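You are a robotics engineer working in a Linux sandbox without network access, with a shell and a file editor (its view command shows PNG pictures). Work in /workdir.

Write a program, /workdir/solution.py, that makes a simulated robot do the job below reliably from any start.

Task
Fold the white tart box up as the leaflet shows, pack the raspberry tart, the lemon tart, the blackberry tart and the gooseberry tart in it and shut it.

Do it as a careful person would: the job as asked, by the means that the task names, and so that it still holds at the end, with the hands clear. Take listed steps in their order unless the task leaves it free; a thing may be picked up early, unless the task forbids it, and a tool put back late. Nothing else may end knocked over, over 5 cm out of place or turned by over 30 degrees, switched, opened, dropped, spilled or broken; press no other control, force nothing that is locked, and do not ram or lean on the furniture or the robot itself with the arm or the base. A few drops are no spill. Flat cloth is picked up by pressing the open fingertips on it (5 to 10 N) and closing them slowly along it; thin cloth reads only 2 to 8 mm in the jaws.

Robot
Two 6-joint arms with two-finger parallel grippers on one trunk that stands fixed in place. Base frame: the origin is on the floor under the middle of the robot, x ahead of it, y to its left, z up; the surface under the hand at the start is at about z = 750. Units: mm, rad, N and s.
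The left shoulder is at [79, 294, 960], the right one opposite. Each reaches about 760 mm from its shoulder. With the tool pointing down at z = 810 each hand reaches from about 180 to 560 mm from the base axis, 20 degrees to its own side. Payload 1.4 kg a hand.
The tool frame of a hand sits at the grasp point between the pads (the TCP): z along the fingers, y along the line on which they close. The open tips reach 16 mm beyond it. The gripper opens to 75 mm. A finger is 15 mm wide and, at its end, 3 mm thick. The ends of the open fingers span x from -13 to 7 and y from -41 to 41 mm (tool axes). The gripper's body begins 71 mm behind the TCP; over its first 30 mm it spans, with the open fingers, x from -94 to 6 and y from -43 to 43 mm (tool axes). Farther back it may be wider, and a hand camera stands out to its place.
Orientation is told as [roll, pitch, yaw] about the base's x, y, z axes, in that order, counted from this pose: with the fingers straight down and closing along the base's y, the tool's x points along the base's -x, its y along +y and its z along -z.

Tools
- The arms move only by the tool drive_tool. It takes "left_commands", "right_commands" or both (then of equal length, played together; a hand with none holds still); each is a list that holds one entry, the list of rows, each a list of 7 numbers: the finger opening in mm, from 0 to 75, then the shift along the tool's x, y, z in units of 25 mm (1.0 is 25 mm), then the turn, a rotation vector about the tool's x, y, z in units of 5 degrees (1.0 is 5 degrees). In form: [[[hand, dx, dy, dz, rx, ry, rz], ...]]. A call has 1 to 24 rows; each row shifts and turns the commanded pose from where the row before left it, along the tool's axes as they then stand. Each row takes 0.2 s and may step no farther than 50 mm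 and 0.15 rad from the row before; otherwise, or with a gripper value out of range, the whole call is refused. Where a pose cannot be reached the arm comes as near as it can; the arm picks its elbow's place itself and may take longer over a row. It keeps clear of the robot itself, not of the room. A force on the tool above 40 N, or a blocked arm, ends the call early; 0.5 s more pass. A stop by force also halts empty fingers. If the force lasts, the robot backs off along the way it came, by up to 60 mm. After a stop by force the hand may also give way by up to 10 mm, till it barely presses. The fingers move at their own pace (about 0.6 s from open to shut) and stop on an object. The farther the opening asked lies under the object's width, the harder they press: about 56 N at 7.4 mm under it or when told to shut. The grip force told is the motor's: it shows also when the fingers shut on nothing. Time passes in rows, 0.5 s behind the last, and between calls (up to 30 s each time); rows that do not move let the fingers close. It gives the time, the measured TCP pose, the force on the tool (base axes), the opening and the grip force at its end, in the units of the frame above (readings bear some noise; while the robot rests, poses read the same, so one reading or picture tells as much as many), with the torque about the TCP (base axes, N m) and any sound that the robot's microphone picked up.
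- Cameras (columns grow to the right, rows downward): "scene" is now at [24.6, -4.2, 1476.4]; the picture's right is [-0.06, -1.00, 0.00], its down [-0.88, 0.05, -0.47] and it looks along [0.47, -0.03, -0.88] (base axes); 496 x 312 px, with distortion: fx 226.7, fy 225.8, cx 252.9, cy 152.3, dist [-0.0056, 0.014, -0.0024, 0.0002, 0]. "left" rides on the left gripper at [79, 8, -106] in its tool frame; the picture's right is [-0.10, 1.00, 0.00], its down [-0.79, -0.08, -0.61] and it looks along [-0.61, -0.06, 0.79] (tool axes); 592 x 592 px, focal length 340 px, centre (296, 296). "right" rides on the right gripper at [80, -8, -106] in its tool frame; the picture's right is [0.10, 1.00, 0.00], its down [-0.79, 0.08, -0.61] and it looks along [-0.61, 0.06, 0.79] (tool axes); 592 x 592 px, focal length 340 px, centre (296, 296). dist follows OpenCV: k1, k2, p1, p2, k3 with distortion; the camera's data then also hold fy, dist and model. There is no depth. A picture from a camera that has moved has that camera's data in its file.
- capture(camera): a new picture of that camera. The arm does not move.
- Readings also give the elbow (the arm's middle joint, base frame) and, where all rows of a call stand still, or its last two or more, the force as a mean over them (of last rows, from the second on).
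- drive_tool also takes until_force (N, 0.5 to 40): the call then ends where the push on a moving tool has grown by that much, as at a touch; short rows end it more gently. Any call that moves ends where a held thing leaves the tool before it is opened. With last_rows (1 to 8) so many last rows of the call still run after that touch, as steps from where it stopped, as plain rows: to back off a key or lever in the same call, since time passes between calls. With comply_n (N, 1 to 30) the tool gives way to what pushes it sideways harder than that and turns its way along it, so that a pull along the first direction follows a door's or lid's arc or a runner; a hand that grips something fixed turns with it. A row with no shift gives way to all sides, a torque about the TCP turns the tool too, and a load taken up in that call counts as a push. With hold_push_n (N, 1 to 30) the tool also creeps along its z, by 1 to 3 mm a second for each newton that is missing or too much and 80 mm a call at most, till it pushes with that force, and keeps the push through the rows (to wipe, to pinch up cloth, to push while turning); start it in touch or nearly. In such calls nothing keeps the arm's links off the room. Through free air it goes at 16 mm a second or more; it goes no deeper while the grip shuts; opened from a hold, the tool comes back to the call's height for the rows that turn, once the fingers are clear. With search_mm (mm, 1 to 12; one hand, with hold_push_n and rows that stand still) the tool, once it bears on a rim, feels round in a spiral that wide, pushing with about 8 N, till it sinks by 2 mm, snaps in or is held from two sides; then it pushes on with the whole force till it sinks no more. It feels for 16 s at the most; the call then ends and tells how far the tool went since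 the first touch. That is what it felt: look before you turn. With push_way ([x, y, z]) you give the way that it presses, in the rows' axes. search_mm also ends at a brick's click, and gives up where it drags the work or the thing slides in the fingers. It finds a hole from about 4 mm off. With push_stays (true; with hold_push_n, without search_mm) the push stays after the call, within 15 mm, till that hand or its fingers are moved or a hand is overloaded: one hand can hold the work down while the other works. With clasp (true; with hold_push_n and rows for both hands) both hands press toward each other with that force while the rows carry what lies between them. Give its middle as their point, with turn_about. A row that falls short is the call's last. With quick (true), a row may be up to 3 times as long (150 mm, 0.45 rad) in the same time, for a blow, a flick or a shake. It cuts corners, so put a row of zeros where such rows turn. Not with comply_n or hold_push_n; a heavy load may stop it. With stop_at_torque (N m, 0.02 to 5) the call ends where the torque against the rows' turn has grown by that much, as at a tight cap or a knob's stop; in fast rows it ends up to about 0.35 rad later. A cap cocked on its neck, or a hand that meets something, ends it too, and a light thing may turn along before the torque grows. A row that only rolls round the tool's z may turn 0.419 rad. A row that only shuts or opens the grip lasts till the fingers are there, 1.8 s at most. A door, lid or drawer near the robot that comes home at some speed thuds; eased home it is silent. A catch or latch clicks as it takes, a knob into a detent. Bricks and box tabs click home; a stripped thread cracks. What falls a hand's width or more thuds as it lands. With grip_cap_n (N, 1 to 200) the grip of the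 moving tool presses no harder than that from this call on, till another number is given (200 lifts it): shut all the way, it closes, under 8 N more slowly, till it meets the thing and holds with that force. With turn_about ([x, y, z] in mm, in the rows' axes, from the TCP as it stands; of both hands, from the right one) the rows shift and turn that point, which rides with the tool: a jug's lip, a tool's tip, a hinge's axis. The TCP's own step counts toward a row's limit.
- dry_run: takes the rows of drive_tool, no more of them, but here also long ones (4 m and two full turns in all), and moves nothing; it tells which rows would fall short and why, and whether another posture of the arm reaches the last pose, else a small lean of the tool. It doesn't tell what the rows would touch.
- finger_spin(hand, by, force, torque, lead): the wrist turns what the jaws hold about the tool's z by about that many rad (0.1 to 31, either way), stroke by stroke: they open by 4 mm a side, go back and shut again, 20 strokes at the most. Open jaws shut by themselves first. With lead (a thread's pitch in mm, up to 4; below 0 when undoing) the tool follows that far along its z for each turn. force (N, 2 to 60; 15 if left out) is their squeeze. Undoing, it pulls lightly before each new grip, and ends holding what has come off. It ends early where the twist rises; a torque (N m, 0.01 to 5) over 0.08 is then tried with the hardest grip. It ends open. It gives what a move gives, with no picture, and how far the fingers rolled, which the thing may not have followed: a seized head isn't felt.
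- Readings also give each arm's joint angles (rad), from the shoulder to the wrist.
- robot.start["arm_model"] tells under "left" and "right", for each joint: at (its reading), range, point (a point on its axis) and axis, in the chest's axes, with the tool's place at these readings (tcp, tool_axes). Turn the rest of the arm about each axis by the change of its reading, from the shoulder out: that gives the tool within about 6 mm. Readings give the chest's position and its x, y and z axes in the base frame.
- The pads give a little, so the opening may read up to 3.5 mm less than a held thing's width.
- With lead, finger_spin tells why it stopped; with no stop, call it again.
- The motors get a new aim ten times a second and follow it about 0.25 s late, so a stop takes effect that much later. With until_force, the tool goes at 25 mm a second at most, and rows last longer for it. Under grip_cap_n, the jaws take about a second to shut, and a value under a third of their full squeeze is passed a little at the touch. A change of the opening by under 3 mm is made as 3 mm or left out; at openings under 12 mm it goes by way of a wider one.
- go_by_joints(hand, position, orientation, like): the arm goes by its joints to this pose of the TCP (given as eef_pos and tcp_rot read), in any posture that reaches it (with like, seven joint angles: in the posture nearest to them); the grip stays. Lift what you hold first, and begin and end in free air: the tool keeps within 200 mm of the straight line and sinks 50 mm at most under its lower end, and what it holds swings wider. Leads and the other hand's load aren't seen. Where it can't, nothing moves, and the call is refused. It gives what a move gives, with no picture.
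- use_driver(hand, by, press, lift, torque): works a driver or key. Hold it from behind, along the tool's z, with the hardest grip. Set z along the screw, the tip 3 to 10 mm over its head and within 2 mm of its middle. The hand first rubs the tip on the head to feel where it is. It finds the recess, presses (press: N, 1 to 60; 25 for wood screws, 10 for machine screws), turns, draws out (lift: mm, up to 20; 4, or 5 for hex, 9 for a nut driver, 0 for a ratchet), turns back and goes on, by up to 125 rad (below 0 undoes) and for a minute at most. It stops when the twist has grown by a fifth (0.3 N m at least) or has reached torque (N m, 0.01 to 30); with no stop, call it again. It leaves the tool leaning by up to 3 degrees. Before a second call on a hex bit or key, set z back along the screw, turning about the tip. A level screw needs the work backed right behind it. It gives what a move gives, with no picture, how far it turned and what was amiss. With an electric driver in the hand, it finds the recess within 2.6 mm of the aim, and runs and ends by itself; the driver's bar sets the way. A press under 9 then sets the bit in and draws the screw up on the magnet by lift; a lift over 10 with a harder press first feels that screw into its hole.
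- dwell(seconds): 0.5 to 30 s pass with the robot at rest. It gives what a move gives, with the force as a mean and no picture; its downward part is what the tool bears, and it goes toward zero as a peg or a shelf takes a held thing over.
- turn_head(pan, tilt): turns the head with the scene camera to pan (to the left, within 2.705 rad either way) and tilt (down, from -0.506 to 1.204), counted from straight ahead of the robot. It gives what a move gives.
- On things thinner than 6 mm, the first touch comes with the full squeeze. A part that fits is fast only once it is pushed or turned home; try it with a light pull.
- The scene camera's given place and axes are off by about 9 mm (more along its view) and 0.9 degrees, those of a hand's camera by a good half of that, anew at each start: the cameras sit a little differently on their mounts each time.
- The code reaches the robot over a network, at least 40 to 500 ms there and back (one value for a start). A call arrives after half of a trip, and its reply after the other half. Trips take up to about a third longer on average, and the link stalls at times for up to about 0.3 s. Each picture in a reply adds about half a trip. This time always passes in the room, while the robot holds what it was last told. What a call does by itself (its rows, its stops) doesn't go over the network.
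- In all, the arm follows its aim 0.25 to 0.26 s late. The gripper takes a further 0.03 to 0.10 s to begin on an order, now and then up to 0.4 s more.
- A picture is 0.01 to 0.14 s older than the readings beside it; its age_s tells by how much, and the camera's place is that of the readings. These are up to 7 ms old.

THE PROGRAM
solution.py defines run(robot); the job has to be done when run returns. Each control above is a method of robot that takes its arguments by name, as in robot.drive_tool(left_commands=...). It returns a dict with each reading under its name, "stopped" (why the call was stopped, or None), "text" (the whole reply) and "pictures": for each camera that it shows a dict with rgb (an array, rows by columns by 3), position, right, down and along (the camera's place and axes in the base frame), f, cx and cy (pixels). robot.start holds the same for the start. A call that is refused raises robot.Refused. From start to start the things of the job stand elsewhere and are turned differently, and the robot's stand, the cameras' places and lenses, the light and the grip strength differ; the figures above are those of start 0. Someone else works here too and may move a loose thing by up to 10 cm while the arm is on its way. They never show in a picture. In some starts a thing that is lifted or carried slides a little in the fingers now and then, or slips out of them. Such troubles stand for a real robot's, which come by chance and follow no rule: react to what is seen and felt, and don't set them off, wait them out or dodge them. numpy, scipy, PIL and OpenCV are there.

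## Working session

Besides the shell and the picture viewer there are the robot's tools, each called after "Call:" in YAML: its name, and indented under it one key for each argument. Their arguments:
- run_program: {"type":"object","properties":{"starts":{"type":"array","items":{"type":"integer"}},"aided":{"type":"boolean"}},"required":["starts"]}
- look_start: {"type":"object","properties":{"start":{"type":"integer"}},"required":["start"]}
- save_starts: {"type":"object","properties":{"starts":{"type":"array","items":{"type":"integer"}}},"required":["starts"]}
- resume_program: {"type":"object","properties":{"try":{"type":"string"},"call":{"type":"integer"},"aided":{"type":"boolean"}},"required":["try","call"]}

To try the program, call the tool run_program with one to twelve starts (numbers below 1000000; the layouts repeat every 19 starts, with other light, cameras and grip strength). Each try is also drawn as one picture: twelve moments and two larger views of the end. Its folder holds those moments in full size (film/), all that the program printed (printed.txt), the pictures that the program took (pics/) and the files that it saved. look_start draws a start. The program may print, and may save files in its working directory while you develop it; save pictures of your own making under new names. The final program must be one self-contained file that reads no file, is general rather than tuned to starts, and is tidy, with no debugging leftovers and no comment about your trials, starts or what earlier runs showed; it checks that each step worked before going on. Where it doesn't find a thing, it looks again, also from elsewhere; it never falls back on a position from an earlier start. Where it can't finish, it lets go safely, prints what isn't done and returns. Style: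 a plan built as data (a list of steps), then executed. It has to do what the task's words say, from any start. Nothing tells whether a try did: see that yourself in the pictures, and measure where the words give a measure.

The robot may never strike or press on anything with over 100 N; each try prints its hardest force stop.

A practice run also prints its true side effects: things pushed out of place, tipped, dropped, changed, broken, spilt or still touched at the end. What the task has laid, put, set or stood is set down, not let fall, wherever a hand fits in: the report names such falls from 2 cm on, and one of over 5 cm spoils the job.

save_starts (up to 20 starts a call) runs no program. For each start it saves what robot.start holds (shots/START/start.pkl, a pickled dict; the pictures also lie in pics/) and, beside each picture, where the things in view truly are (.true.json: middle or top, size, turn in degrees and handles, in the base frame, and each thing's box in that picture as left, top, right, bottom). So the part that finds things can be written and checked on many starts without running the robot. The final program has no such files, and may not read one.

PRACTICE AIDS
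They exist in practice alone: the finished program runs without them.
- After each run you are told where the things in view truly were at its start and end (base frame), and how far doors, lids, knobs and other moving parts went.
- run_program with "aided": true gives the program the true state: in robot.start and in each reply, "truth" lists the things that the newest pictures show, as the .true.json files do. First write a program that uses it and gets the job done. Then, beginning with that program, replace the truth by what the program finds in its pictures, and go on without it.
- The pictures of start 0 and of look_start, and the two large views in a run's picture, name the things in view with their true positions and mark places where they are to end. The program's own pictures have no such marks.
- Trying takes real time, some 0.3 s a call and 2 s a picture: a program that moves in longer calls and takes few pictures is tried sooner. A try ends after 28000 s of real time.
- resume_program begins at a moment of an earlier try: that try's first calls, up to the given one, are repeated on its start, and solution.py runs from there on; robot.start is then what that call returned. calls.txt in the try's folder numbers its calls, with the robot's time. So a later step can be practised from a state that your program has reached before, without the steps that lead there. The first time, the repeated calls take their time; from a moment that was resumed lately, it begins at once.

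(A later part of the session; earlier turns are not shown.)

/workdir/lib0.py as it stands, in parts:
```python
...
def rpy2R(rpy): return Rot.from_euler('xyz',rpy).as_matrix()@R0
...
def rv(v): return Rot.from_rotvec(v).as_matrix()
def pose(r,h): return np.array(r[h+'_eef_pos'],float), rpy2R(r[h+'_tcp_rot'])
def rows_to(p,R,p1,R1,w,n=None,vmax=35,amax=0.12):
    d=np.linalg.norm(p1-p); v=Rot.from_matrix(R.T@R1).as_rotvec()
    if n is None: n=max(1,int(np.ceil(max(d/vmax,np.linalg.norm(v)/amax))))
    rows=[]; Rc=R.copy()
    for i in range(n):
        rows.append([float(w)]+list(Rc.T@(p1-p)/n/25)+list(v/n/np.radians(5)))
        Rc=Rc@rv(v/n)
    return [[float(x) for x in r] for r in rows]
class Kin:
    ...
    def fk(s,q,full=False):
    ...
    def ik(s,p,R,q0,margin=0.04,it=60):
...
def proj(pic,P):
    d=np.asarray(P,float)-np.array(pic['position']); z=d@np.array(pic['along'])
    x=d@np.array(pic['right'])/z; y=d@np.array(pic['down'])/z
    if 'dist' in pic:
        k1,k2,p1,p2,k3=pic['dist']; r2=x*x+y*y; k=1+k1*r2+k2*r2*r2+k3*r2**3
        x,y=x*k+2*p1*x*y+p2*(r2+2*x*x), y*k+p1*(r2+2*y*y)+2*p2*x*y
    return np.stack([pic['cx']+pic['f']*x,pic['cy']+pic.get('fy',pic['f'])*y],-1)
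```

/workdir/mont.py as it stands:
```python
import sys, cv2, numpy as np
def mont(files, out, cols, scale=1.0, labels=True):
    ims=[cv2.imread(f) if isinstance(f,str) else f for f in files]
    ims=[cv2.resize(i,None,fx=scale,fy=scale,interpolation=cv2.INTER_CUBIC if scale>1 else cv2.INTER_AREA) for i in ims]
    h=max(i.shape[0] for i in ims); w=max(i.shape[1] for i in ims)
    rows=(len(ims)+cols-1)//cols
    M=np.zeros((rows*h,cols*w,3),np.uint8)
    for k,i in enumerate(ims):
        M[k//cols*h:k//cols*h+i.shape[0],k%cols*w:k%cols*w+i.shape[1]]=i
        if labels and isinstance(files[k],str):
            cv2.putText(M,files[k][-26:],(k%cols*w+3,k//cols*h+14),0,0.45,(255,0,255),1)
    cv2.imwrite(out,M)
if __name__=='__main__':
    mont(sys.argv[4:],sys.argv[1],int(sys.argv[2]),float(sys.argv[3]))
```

View /workdir/v/a.png

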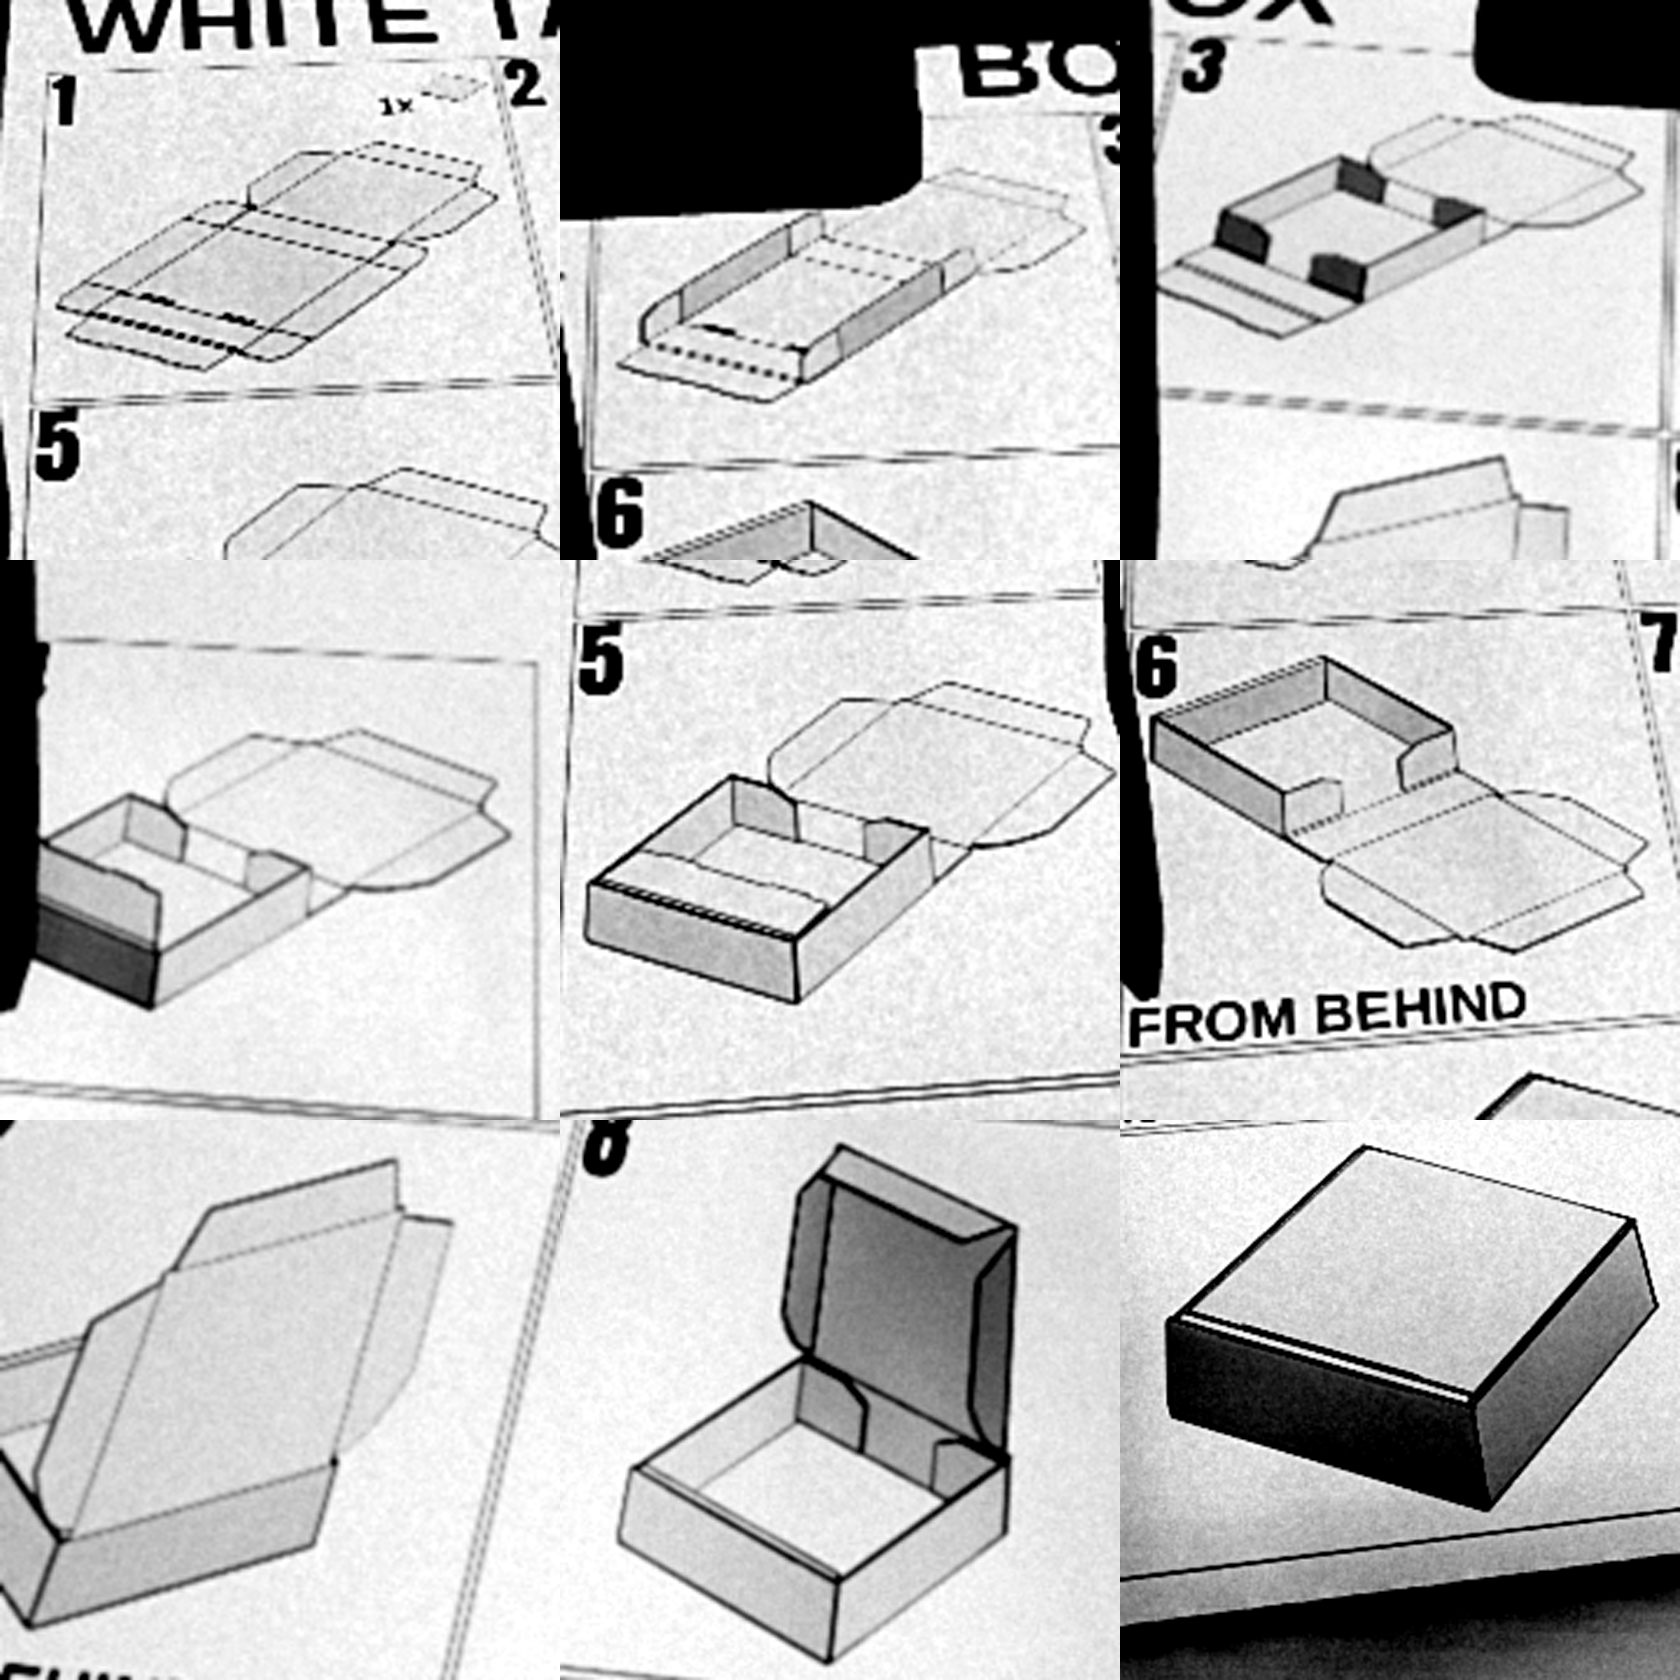

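```bash
cd /workdir
python3 - <<'E'
import json,pickle,numpy as np
acc={}
for i in range(19):
    d={}
    for c in ['scene','left','right']:
        for t in json.load(open(f'shots/{i}/pics/000_{c}.true.json'))['things']: d[t['name']]=t
    b=d['white tart box']; th=np.radians(b['yaw']-180); c=np.array(b['centre'])
    R=np.array([[np.cos(th),-np.sin(th),0],[np.sin(th),np.cos(th),0],[0,0,1]])
    for k,t in d.items():
        if 'white' in k:
            for f in ('centre','pivot','top','handles'):
                if f in t: acc.setdefault((k,f),[]).append((np.array(t[f]).reshape(-1)-c)@R)
for k in sorted(acc): print(k,len(acc[k]),np.mean(acc[k],0).round(1))
E
python3 - <<'E'
from lib0 import *
from mont import mont
th=np.radians(166-180); c=np.array([444,-156,752.])
R=np.array([[np.cos(th),-np.sin(th),0],[np.sin(th),np.cos(th),0],[0,0,1]])
out=[]
for f in ['runs/002_start0/pics/003_scene','runs/002_start0/pics/000_right','runs/002_start0/pics/005_right']:
    pic=json.load(open(f+'.json')); im=cv2.imread(f+'.png')
    Y,X=np.meshgrid(np.arange(230,-380,-0.4),np.arange(160,-160,-0.4))
    P=np.stack([X,Y,0*X],-1)@R.T+c
    uv=proj(pic,P).astype(np.float32)
    out.append(cv2.remap(im,uv[...,0],uv[...,1],cv2.INTER_CUBIC))
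mont([out[0],out[2]],'v/a.png',1,1)
E
```

```text
('white tart box', 'centre') 19 [0. 0. 0.]
('white tart box back wall', 'centre') 19 [   0.2 -116.3    0. ]
('white tart box back wall', 'pivot') 19 [  0.3 -91.7   0. ]
('white tart box front wall', 'centre') 19 [-1.000e-01  1.162e+02  0.000e+00]
('white tart box front wall', 'pivot') 19 [ 0.  91.6  0. ]
('white tart box inner wall', 'centre') 18 [ -0.2 171.5   0. ]
('white tart box inner wall', 'handles') 18 [-1.000e-01  1.876e+02  0.000e+00]
('white tart box inner wall', 'pivot') 18 [-1.000e-01  1.473e+02  0.000e+00]
('white tart box inside', 'top') 17 [ 0.1 -2.   2. ]
('white tart box left back ear', 'centre') 4 [ 111.5 -115.3    0. ]
('white tart box left back ear', 'handles') 4 [ 101.9 -136.1    0. ]
('white tart box left back ear', 'pivot') 4 [112.2 -87.9   0. ]
('white tart box left front ear', 'centre') 15 [111.  117.6   0. ]
('white tart box left front ear', 'handles') 15 [101.1 140.1   0. ]
('white tart box left front ear', 'pivot') 15 [111.8  88.1   0. ]
('white tart box left side', 'centre') 18 [111.2   0.2   0. ]
('white tart box left side', 'pivot') 18 [86.5  0.1  0. ]
('white tart box lid', 'centre') 2 [  -0.4 -227.5    0. ]
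('white tart box lid', 'pivot') 2 [   0.2 -140.8    0. ]
('white tart box right back ear', 'centre') 18 [-110.8 -116.     0. ]
('white tart box right back ear', 'handles') 18 [-106.5 -136.9    0. ]
('white tart box right back ear', 'pivot') 18 [-111.7  -88.5    0. ]
('white tart box right front ear', 'centre') 19 [-111.1  117.2    0. ]
('white tart box right front ear', 'handles') 19 [-106.8  139.9    0. ]
('white tart box right front ear', 'pivot') 19 [-111.8   87.9    0. ]
('white tart box right lid wing', 'centre') 7 [-100.7 -230.8    0. ]
('white tart box right lid wing', 'handles') 7 [-114.4 -241.8    0. ]
('white tart box right lid wing', 'pivot') 7 [ -81.5 -227.5    0. ]
('white tart box right side', 'centre') 19 [-111.    -0.2    0. ]
('white tart box right side', 'pivot') 19 [-86.4  -0.3   0. ]
('white tart box wall top', 'centre') 19 [-1.00e-01  1.44e+02  0.00e+00]
('white tart box wall top', 'pivot') 19 [ -0.2 140.5   0. ]
```

View /workdir/v/a.png

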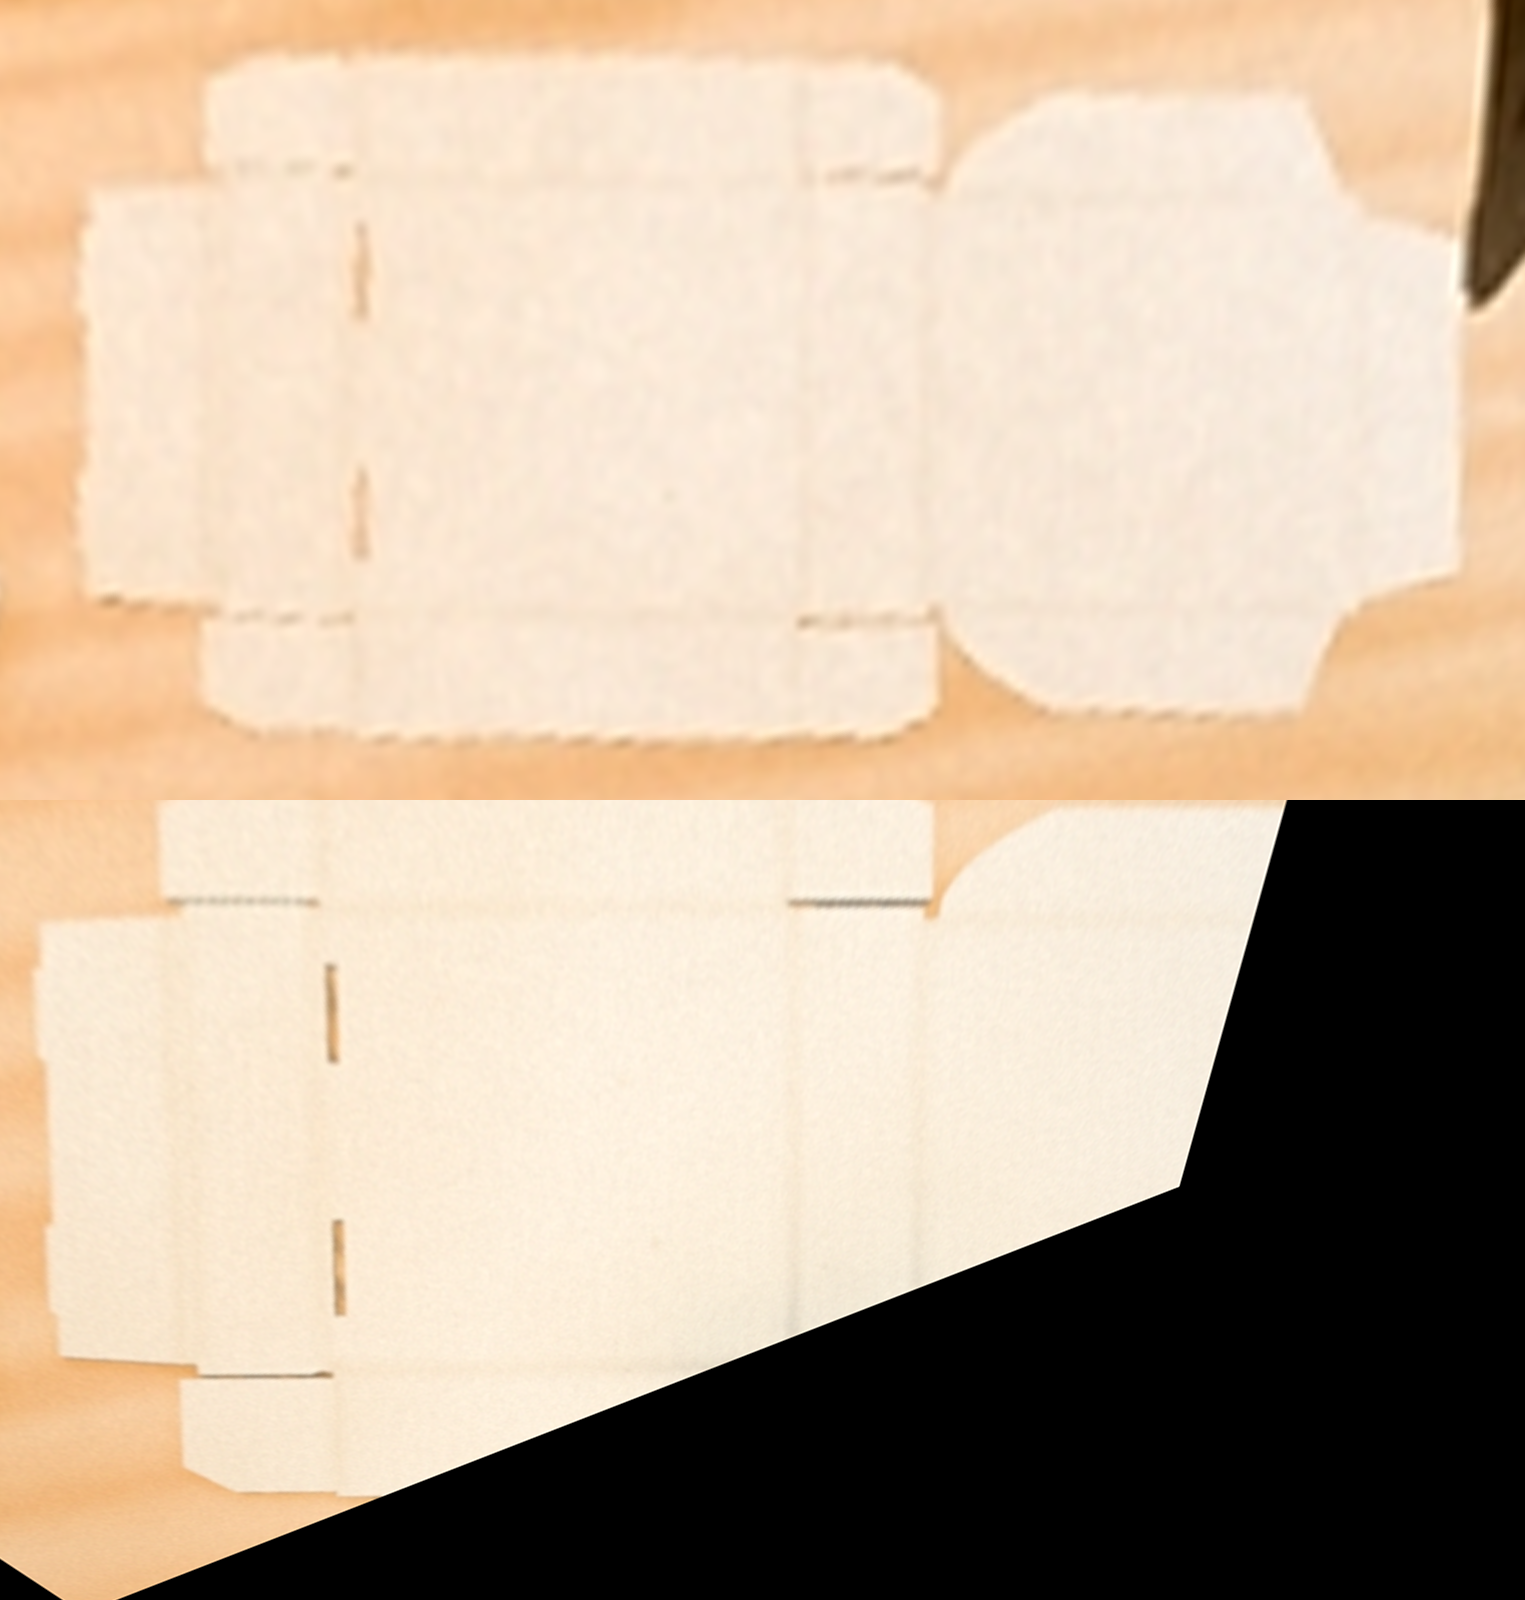

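```bash
cd /workdir; cat > lib1.py <<'E'
LOG=[]
class Bot:
    def __init__(s,robot):
        s.robot=robot; s.r=robot.start; s.kin={h:Kin(robot.start,h) for h in('left','right')} if 'arm_model' in robot.start else None
        s.cmd={h:pose(s.r,h) for h in('left','right')}; s.w={'left':75,'right':75}
    def q(s,h): return np.array(s.r[h+'_joint angles'])[[0,1,3,4,5,6]]
    def go(s,h,p1,R1,w=None,n=None,hold=0,vmax=35,amax=0.12,**kw):
        if w is not None: s.w[h]=w
        p,R=s.cmd[h]; p1=np.array(p1,float)
        rows=rows_to(p,R,p1,R1,s.w[h],n,vmax,amax)+[[float(s.w[h]),0,0,0,0,0,0]]*hold
        for k in range(0,len(rows),24):
            s.r=s.robot.drive_tool(**{h+'_commands':[rows[k:k+24]]},**kw)
        s.cmd[h]=(p1,R1)
        pm,Rm=pose(s.r,h)
        print(h,'t',s.r['t'],'cmd',p1.round(1),'err',(pm-p1).round(1),Rot.from_matrix(Rm@R1.T).as_rotvec().round(3),'F',s.r[h+'_contact_force'],s.r[h+'_width'],s.r['stopped'] or '')
        LOG.append(dict(h=h,cmd=(p1,R1),r={k:v for k,v in s.r.items() if k not in('pictures','text','truth')}))
    def snap(s,h):
        c=s.robot.capture(camera=h)
        LOG.append(dict(pic=c['pictures'][h],h=h,truth=c.get('truth'),r={k:v for k,v in s.r.items() if k not in('pictures','text','truth')}))
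        return c
def save(): pickle.dump(LOG,open('log.pkl','wb'))
E
cat lib0.py lib1.py > solution.py; cat >> solution.py <<'E'
def run(robot):
    b=Bot(robot)
    box=[t for t in robot.start['truth'] if t['name']=='white tart box'][0]
    c=np.array(box['centre']); th=np.radians(box['yaw']-180); RB=rv([0,0,th])
    rng=np.random.default_rng(1)
    b.go('left',[250,350,950],rpy2R([0,0,0]))
    for h in('right','left'):
        K=b.kin[h]; n=0
        while n<16:
            T=c+RB@np.array([rng.uniform(-60,60),rng.uniform(-150,60) if h=='right' else rng.uniform(0,120),0])
            az=np.arctan2(T[1]-(300 if h=='left' else -300),T[0]-60)
            R=rv([0,0,az+rng.uniform(-1.3,1.3)])@rpy2R([rng.uniform(-.4,.4),rng.uniform(-0.4,0.2),0])
            R=rv(rv([0,0,az])@[0,rng.uniform(-.3,0),0])@R
            cam=T-R@np.array([-0.3,0,0.95])*rng.uniform(200,330)
            p=cam-R@np.array([79,0,-106])
            if p[2]<810 or p[0]>520: continue
            p0,Rr=b.cmd[h]; q=b.q(h); ok=True
            v=Rot.from_matrix(Rr.T@R).as_rotvec()
            for a in np.linspace(0.1,1,10):
                q,o=K.ik(p0+(p-p0)*a,Rr@rv(v*a),q,margin=0.1); ok&=o
            if not ok: continue
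            b.go(h,p,R,w=75 if n%4 else 0,hold=2); b.snap(h); n+=1
        b.go(h,[250,350 if h=='left' else -400,950],rpy2R([0,0,0]),75)
    save()
E
```

```text
(no output)
```

Call:
run_program:
  starts: [0,7]
  aided: true

```text
start 0: the program ran to its end; ended at 95 s after 67 calls; force stops 0; side effects: none; picture: runs/004_start0/film.png
truly, at the start (base frame, mm): white tart box middle [444.0, -156.0, 751.0], turned 166.0 degrees; raspberry tart middle [341.0, 183.0, 763.0], turned -32.0 degrees; white tart box inside top [444.0, -158.0, 753.0], turned 166.0 degrees; lemon tart middle [415.0, 138.0, 763.0], turned -32.0 degrees; blackberry tart middle [386.0, 256.0, 763.0], turned -32.0 degrees; gooseberry tart middle [460.0, 211.0, 763.0], turned -32.0 degrees; white tart box right side middle [336.0, -129.0, 751.0], turned to 0.0 degrees (shut 90.0, open 0.0); small baking sheet middle [401.0, 197.0, 755.0], turned -32.0 degrees; white tart box right front ear middle [365.0, -16.0, 751.0], turned to -0.0 degrees (shut 90.0, open 0.0); white tart box right back ear middle [309.0, -242.0, 751.0], turned to 0.0 degrees (shut 90.0, open 0.0); white tart box front wall middle [472.0, -44.0, 751.0], turned to -0.0 degrees (shut 90.0, open 0.0); white tart box wall top middle [479.0, -17.0, 751.0], turned to -0.0 degrees (shut 90.0, open 0.0); white tart box inner wall middle [486.0, 10.0, 751.0], turned to 0.0 degrees (shut 90.0, open 0.0); white tart box back wall middle [416.0, -269.0, 751.0], turned to -0.0 degrees (shut 90.0, open 0.0); white tart box left side middle [552.0, -183.0, 751.0], turned to 0.0 degrees (shut 90.0, open 0.0); white tart box left front ear middle [580.0, -69.0, 751.0], turned to -0.0 degrees (shut 90.0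, open 0.0)
truly, at the end (base frame, mm): white tart box middle [444.0, -156.0, 751.0], turned 166.0 degrees; raspberry tart middle [341.0, 183.0, 763.0], turned -32.0 degrees; white tart box inside top [444.0, -158.0, 753.0], turned 166.0 degrees; lemon tart middle [415.0, 138.0, 763.0], turned -32.0 degrees; blackberry tart middle [386.0, 256.0, 763.0], turned -32.0 degrees; gooseberry tart middle [460.0, 211.0, 763.0], turned -32.0 degrees; white tart box right lid wing middle [290.0, -356.0, 751.0], turned to 0.0 degrees (shut 90.0, open 0.0); white tart box lid middle [389.0, -377.0, 751.0], turned to 0.0 degrees (shut 90.0, open 0.0); white tart box lid flap middle [363.0, -480.0, 751.0], turned to 0.0 degrees (shut 90.0, open 0.0); white tart box right back ear middle [309.0, -242.0, 751.0], turned to 0.0 degrees (shut 90.0, open 0.0); white tart box back wall middle [416.0, -269.0, 751.0], turned to -0.0 degrees (shut 90.0, open 0.0); small baking sheet middle [401.0, 197.0, 755.0], turned -32.0 degrees; white tart box left lid wing middle [487.0, -405.0, 751.0], turned to 0.0 degrees (shut 90.0, open 0.0); white tart box right side middle [336.0, -129.0, 751.0], turned to 0.0 degrees (shut 90.0, open 0.0); white tart box left back ear middle [524.0, -296.0, 751.0], turned to 0.0 degrees (shut 90.0, open 0.0); white tart box left side middle [552.0, -183.0, 751.0], turned to 0.0 degrees (shut 90.0, open 0.0)
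truly, parts that move: white tart box right side turns from 90 (shut) to 0 (open) degrees: 0 at the start, 0 to 0 on the way, 0 at the end; white tart box right front ear turns from 90 (shut) to 0 (open) degrees: -0 at the start, -0 to -0 on the way, -0 at the end; white tart box right back ear turns from 90 (shut) to 0 (open) degrees: 0 at the start, 0 to 0 on the way, 0 at the end; white tart box front wall turns from 90 (shut) to 0 (open) degrees: -0 at the start, -0 to -0 on the way, -0 at the end; white tart box wall top turns from 90 (shut) to 0 (open) degrees: -0 at the start, -0 to -0 on the way, -0 at the end; white tart box inner wall turns from 90 (shut) to 0 (open) degrees: 0 at the start, 0 to 0 on the way, 0 at the end; white tart box back wall turns from 90 (shut) to 0 (open) degrees: -0 at the start, -0 to -0 on the way, -0 at the end; white tart box left side turns from 90 (shut) to 0 (open) degrees: 0 at the start, 0 to 0 on the way, 0 at the end
59.4] err [-0.6 -1.1  4.5] [-0.008 -0.004 -0.004] F [-7.8, -1.9, -0.4] 74.9 
right t 32.0 cmd [ 360.5 -296.1  895.4] err [-1.6  2.6  0.9] [-0.     0.017  0.016] F [4.8, 1.7, -0.4] 74.9 
right t 36.3 cmd [ 360.6 -181.7  907.7] err [-0.1 -1.4  2.1] [-0.004 -0.002  0.006] F [-4.1, -2.2, -0.2] 0.0 
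right t 40.5 cmd [ 411.4 -144.   934.4] err [0.9 1.3 1.4] [-0.002 -0.008 -0.008] F [-7.2, -3.6, -1.4] 74.6 
right t 44.0 cmd [ 377.4 -220.9  829.4] err [-2.2 -1.9 -2.5] [-0.016  0.012  0.006] F [4.9, 0.9, -1.3] 74.6 
right t 47.5 cmd [ 335.  -148.6  894.6] err [1.1 1.3 1.5] [ 0.014  0.002 -0.001] F [-3.7, -3.3, -1.0] 74.6 
right t 50.0 cmd [ 250. -400.  950.] err [ 5.8 -1.6 -1.2] [-0.017 -0.01  -0.011] F [-3.1, 1.8, -2.0] 74.6 
left t 53.5 cmd [411.6 -38.1 938.2] err [ 3.4 -1.1 -1.9] [-0.003 -0.01   0.008] F [-1.1, 0.9, 0.0] 0.0 
left t 55.8 cmd [401.2 -31.4 901.7] err [-3.2  0.6 -4.2] [0.002 0.021 0.004] F [3.7, -4.6, 0.3] 74.6 
left t 57.9 cmd [429.3 -25.4 878.5] err [2.  0.4 0.9] [ 0.001 -0.012  0.007] F [-8.1, 6.4, -1.6] 74.6 
left t 61.4 cmd [432.6 -65.7 930.5] err [ 1.6 -1.4  1.9] [-0.009 -0.003 -0.011] F [-3.8, 4.3, 0.0] 74.6 
left t 63.0 cmd [422.8  -1.9 877.7] err [ 0.3  3.3 -3.4] [ 0.012  0.006 -0.001] F [6.9, -4.4, 0.1] 0.0 
left t 64.8 cmd [463.9 -28.3 884.3] err [4.  1.2 0.5] [-0.003 -0.01   0.015] F [-9.8, 5.8, -1.3] 74.9 
left t 66.9 cmd [412.  -46.3 839.1] err [-0.2 -0.3  1.2] [-0.006  0.008  0.007] F [-7.1, 7.4, 0.0] 74.9 
left t 69.8 cmd [431.  -12.4 846.9] err [0.6 0.7 0.9] [ 0.002 -0.005  0.015] F [-3.0, 1.5, -0.2] 74.9 
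left t 72.2 cmd [ 396.8 -118.5  836.4] err [-0.5 -1.4  3.4] [-0.017  0.006  0.006] F [-6.5, 8.6, -0.4] 0.0 
left t 74.2 cmd [447.7 -23.6 849.8] err [-2.   4.4 -3.7] [0.015 0.007 0.015] F [5.9, -4.5, -1.3] 74.6 
left t 78.5 cmd [423.1 -86.8 840. ] err [1.7 0.2 1.4] [-0.008 -0.001 -0.01 ] F [-0.7, 0.6, 1.1] 74.6 
left t 80.2 cmd [376.3   1.3 862.5] err [-1.2  1.3 -2.4] [0.016 0.009 0.011] F [4.7, -4.6, -1.1] 74.6 
left t 84.3 cmd [ 447.9 -104.7  834.3] err [-1.7 -0.4 -0.4] [-0.008  0.01   0.004] F [-0.8, 1.3, 1.3] 0.0 
left t 87.5 cmd [ 360.6 -113.4  909.9] err [ 1.8 -0.  -2.3] [ 0.01  -0.005 -0.003] F [1.1, -0.5, -2.6] 74.6 
left t 89.6 cmd [400.8  10.6 889.4] err [-1.7  1.8 -3.9] [0.01  0.014 0.012] F [3.2, -2.6, 0.7] 74.6 
left t 92.1 cmd [431.2 -15.5 848.9] err [ 0.4 -1.   1.7] [-0.012  0.004  0.006] F [-4.0, 4.2, 0.3] 74.6 
left t 95.3 cmd [250. 350. 950.] err [ 3.1 -1.  -1.1] [ 0.007 -0.017  0.012] F [-2.7, -0.7, -0.6] 74.6

start 7: the program ran to its end; ended at 114 s after 67 calls; force stops 0; side effects: none; picture: runs/004_start7/film.png
truly, at the start (base frame, mm): white tart box middle [378.0, -173.0, 751.0], turned -153.0 degrees; raspberry tart middle [341.0, 102.0, 763.0], turned 66.0 degrees; white tart box inside top [379.0, -175.0, 753.0], turned -153.0 degrees; lemon tart middle [376.0, 181.0, 763.0], turned 66.0 degrees; blackberry tart middle [262.0, 137.0, 763.0], turned 66.0 degrees; gooseberry tart middle [297.0, 216.0, 763.0], turned 66.0 degrees; small baking sheet middle [319.0, 159.0, 755.0], turned 66.0 degrees; white tart box wall top middle [313.0, -45.0, 751.0], turned to -0.0 degrees (shut 90.0, open 0.0); white tart box inner wall middle [300.0, -20.0, 751.0], turned to 0.0 degrees (shut 90.0, open 0.0); white tart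 box front wall middle [325.0, -69.0, 751.0], turned to -0.0 degrees (shut 90.0, open 0.0); white tart box right front ear middle [226.0, -119.0, 751.0], turned to -0.0 degrees (shut 90.0, open 0.0); white tart box right side middle [279.0, -223.0, 751.0], turned to 0.0 degrees (shut 90.0, open 0.0); white tart box left front ear middle [424.0, -18.0, 751.0], turned to -0.0 degrees (shut 90.0, open 0.0); white tart box left side middle [477.0, -123.0, 751.0], turned to 0.0 degrees (shut 90.0, open 0.0); white tart box back wall middle [431.0, -277.0, 751.0], turned to -0.0 degrees (shut 90.0, open 0.0); white tart box right back ear middle [332.0, -327.0, 751.0], turned to 0.0 degrees (shut 90.0, open 0.0)
truly, at the end (base frame, mm): white tart box middle [378.0, -173.0, 751.0], turned -153.0 degrees; raspberry tart middle [341.0, 102.0, 763.0], turned 66.0 degrees; white tart box inside top [379.0, -175.0, 753.0], turned -153.0 degrees; lemon tart middle [376.0, 181.0, 763.0], turned 66.0 degrees; blackberry tart middle [262.0, 137.0, 763.0], turned 66.0 degrees; gooseberry tart middle [297.0, 216.0, 763.0], turned 66.0 degrees; white tart box right back ear middle [332.0, -327.0, 751.0], turned to 0.0 degrees (shut 90.0, open 0.0); white tart box right lid wing middle [393.0, -424.0, 751.0], turned to 0.0 degrees (shut 90.0, open 0.0); white tart box right side middle [279.0, -223.0, 751.0], turned to 0.0 degrees (shut 90.0, open 0.0); small baking sheet middle [319.0, 159.0, 755.0], turned 66.0 degrees; white tart box back wall middle [431.0, -277.0, 751.0], turned to -0.0 degrees (shut 90.0, open 0.0); white tart box lid middle [481.0, -376.0, 751.0], turned to 0.0 degrees (shut 90.0, open 0.0); white tart box right front ear middle [226.0, -119.0, 751.0], turned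 to -0.0 degrees (shut 90.0, open 0.0); white tart box lid flap middle [530.0, -470.0, 751.0], turned to 0.0 degrees (shut 90.0, open 0.0); white tart box left lid wing middle [573.0, -333.0, 751.0], turned to 0.0 degrees (shut 90.0, open 0.0); white tart box left back ear middle [530.0, -226.0, 751.0], turned to 0.0 degrees (shut 90.0, open 0.0)
truly, parts that move: white tart box wall top turns from 90 (shut) to 0 (open) degrees: -0 at the start, -0 to -0 on the way, -0 at the end; white tart box inner wall turns from 90 (shut) to 0 (open) degrees: 0 at the start, 0 to 0 on the way, 0 at the end; white tart box front wall turns from 90 (shut) to 0 (open) degrees: -0 at the start, -0 to -0 on the way, -0 at the end; white tart box right front ear turns from 90 (shut) to 0 (open) degrees: -0 at the start, -0 to -0 on the way, -0 at the end; white tart box right side turns from 90 (shut) to 0 (open) degrees: 0 at the start, 0 to 0 on the way, 0 at the end; white tart box left front ear turns from 90 (shut) to 0 (open) degrees: -0 at the start, -0 to -0 on the way, -0 at the end; white tart box left side turns from 90 (shut) to 0 (open) degrees: 0 at the start, 0 to 0 on the way, 0 at the end; white tart box back wall turns from 90 (shut) to 0 (open) degrees: -0 at the start, -0 to -0 on the way, -0 at the end
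.4] [-0.005 -0.01  -0.008] F [-1.7, -0.9, 0.5] 75.0 
right t 37.2 cmd [ 386.6 -279.2  895.4] err [-1.   1.9 -1.7] [0.005 0.014 0.022] F [4.7, 1.6, -0.4] 75.0 
right t 42.2 cmd [ 347.4 -217.3  907.7] err [ 1.8 -0.3 -1.5] [-0.006 -0.005  0.019] F [2.5, 1.3, -0.6] 0.0 
right t 47.2 cmd [ 345.  -171.1  934.4] err [ 1.  -0.3 -0.9] [-0.    -0.01  -0.007] F [-5.1, -2.6, -1.7] 74.9 
right t 51.2 cmd [ 336.3 -246.6  829.4] err [-0.8 -1.2 -1.8] [-0.017  0.005  0.007] F [1.0, -0.1, 2.3] 74.9 
right t 55.3 cmd [ 264.  -185.1  894.6] err [-0.1  2.8 -2.3] [ 0.013 -0.     0.001] F [-2.9, -2.5, -2.2] 74.9 
right t 58.3 cmd [ 250. -400.  950.] err [ 3.8 -1.4 -1.7] [-0.018 -0.019 -0.005] F [-2.0, 1.5, -1.4] 74.9 
left t 62.3 cmd [ 309.3 -117.1  876.4] err [-0.1 -3.   2.1] [-0.012  0.006 -0.01 ] F [-5.3, 9.8, -1.2] 0.0 
left t 66.7 cmd [346.6 -92.1 938.2] err [ 1.8 -1.   0.4] [-0.002 -0.011  0.011] F [2.2, -5.0, 1.4] 74.5 
left t 69.5 cmd [300.4 -18.4 901.7] err [-2.7  0.6 -2.9] [0.004 0.023 0.001] F [2.8, -4.7, -0.3] 74.5 
left t 72.3 cmd [314.4 -84.  878.5] err [ 2.3 -0.2  1.3] [-0.005 -0.01   0.012] F [-6.1, 6.8, -2.0] 74.5 
left t 76.5 cmd [314.8 -37.9 930.5] err [ 0.6 -2.9 -0.6] [-0.008 -0.    -0.016] F [3.2, -4.9, 0.6] 0.0 
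left t 78.8 cmd [286.9 -50.1 877.7] err [-0.3  0.6  2. ] [ 0.01  -0.003  0.006] F [-0.1, -0.6, 1.3] 75.0 
left t 81.0 cmd [337.7 -41.6 884.3] err [ 1.6 -0.9  1.3] [ 0.    -0.01   0.013] F [-6.2, 4.7, -0.6] 75.0 
left t 83.5 cmd [318.9 -72.8 864. ] err [ 0.  -1.9  1.8] [-0.014  0.004 -0.013] F [-3.8, 6.2, -1.4] 75.0 
left t 86.3 cmd [ 265.5 -103.9  839.1] err [-0.7 -2.2  1.3] [-0.012  0.007  0.008] F [-2.6, 7.2, -0.7] 0.0 
left t 88.9 cmd [334.8 -78.7 890.1] err [ 2.3 -0.7  1.1] [ 0.001 -0.01   0.01 ] F [-5.6, 4.8, -0.9] 74.9 
left t 92.1 cmd [321.2 -69.6 846.9] err [-1.1  2.3 -2.3] [0.018 0.008 0.011] F [1.2, -1.5, -1.5] 74.9 
left t 95.0 cmd [ 308.9 -153.   836.4] err [-0.9 -3.   1.6] [-0.013  0.007  0.006] F [-3.6, 8.6, 0.4] 74.9 
left t 97.6 cmd [336.3 -52.5 849.8] err [-0.6  3.1 -1.6] [0.014 0.01  0.012] F [4.6, -3.5, -1.4] 0.0 
left t 102.4 cmd [ 322.  -111.1  840. ] err [ 0.4 -1.7  1.6] [-0.009 -0.002 -0.014] F [-1.8, 3.7, 0.7] 75.0 
left t 104.8 cmd [246.5 -45.5 862.5] err [ 0.8  3.3 -2.1] [0.013 0.006 0.012] F [2.7, -4.5, -1.0] 75.0 
left t 109.2 cmd [345.4 -88.1 834.3] err [-1.4  0.4  1.7] [-0.004  0.013  0.006] F [-0.9, 0.9, 2.4] 75.0 
left t 113.8 cmd [250. 350. 950.] err [ 3.5  1.6 -0.2] [ 0.016 -0.016  0.007] F [-3.1, -1.2, -2.7] 75.0
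```

```bash
cd /workdir; python3 - <<'E'
from lib0 import *
from mont import mont
L=pickle.load(open('runs/004_start0/log.pkl','rb'))
ims=[l['pic']['rgb'][...,::-1] for l in L if 'pic' in l]
mont(ims[:16:2]+ims[16::4],'v/a.png',4,0.75)
# stiffness fit
for st in (0,7):
  L=pickle.load(open(f'runs/004_start{st}/log.pkl','rb')); s=pickle.load(open(f'shots/{st}/start.pkl','rb'))
  for h in('left','right'):
    K=Kin(s,h); D=[];T=[]
    for l in L:
        if 'cmd' in l and l['h']==h:
            r=l['r']; q=np.array(r[h+'_joint angles'])[K.idx]
            p,R,pts,axs=K.fk(q,True); J=np.r_[np.cross(axs,p-pts).T/1000,axs.T]
            pm,Rm=pose(r,h)
            e=np.r_[(l['cmd'][0]-pm)/1000,Rot.from_matrix(l['cmd'][1]@Rm.T).as_rotvec()]
            D.append(np.linalg.solve(J,e)); T.append(-J.T@np.r_[r[h+'_contact_force'],r[h+'_ft_torque']])
    D=np.array(D);T=np.array(T)
    print(st,h,'dq rms',D.std(0).round(4),'mean',D.mean(0).round(4),'tau rms',T.std(0).round(2),'kp',[round(np.polyfit(D[:,j],T[:,j],1)[0],1) for j in range(6)],[round(np.corrcoef(D[:,j],T[:,j])[0,1],2) for j in range(6)])
E
```

```text
0 left dq rms [0.0043 0.0063 0.0078 0.0106 0.0088 0.0114] mean [ 0.      0.0002 -0.0013  0.0013 -0.001  -0.0075] tau rms [0.27 0.76 1.73 1.46 0.1  0.16] kp [np.float64(-1.8), np.float64(-34.1), np.float64(-3.0), np.float64(-65.8), np.float64(3.0), np.float64(2.4)] [np.float64(-0.03), np.float64(-0.28), np.float64(-0.01), np.float64(-0.48), np.float64(0.26), np.float64(0.17)]
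0 right dq rms [0.0033 0.0059 0.005  0.0123 0.0089 0.0105] mean [-0.0015  0.0014  0.0024 -0.003  -0.0006  0.0005] tau rms [0.26 0.43 1.46 1.06 0.12 0.15] kp [np.float64(22.5), np.float64(8.1), np.float64(16.1), np.float64(-20.3), np.float64(3.4), np.float64(7.1)] [np.float64(0.29), np.float64(0.11), np.float64(0.05), np.float64(-0.23), np.float64(0.24), np.float64(0.51)]
7 left dq rms [0.0019 0.0038 0.0052 0.0104 0.0104 0.0099] mean [ 0.0002  0.0004  0.0025 -0.0006 -0.0001 -0.0054] tau rms [0.4  0.74 1.75 1.38 0.14 0.19] kp [np.float64(57.3), np.float64(-22.2), np.float64(-58.5), np.float64(-46.6), np.float64(0.4), np.float64(8.2)] [np.float64(0.28), np.float64(-0.11), np.float64(-0.17), np.float64(-0.35), np.float64(0.03), np.float64(0.43)]
7 right dq rms [0.0019 0.0033 0.0042 0.0109 0.0101 0.0109] mean [-0.0021 -0.     -0.0014  0.0051  0.0006  0.0017] tau rms [0.28 0.41 1.25 0.81 0.12 0.14] kp [np.float64(18.1), np.float64(-55.8), np.float64(117.9), np.float64(-13.0), np.float64(2.3), np.float64(7.9)] [np.float64(0.12), np.float64(-0.45), np.float64(0.39), np.float64(-0.18), np.float64(0.19), np.float64(0.6)]
```

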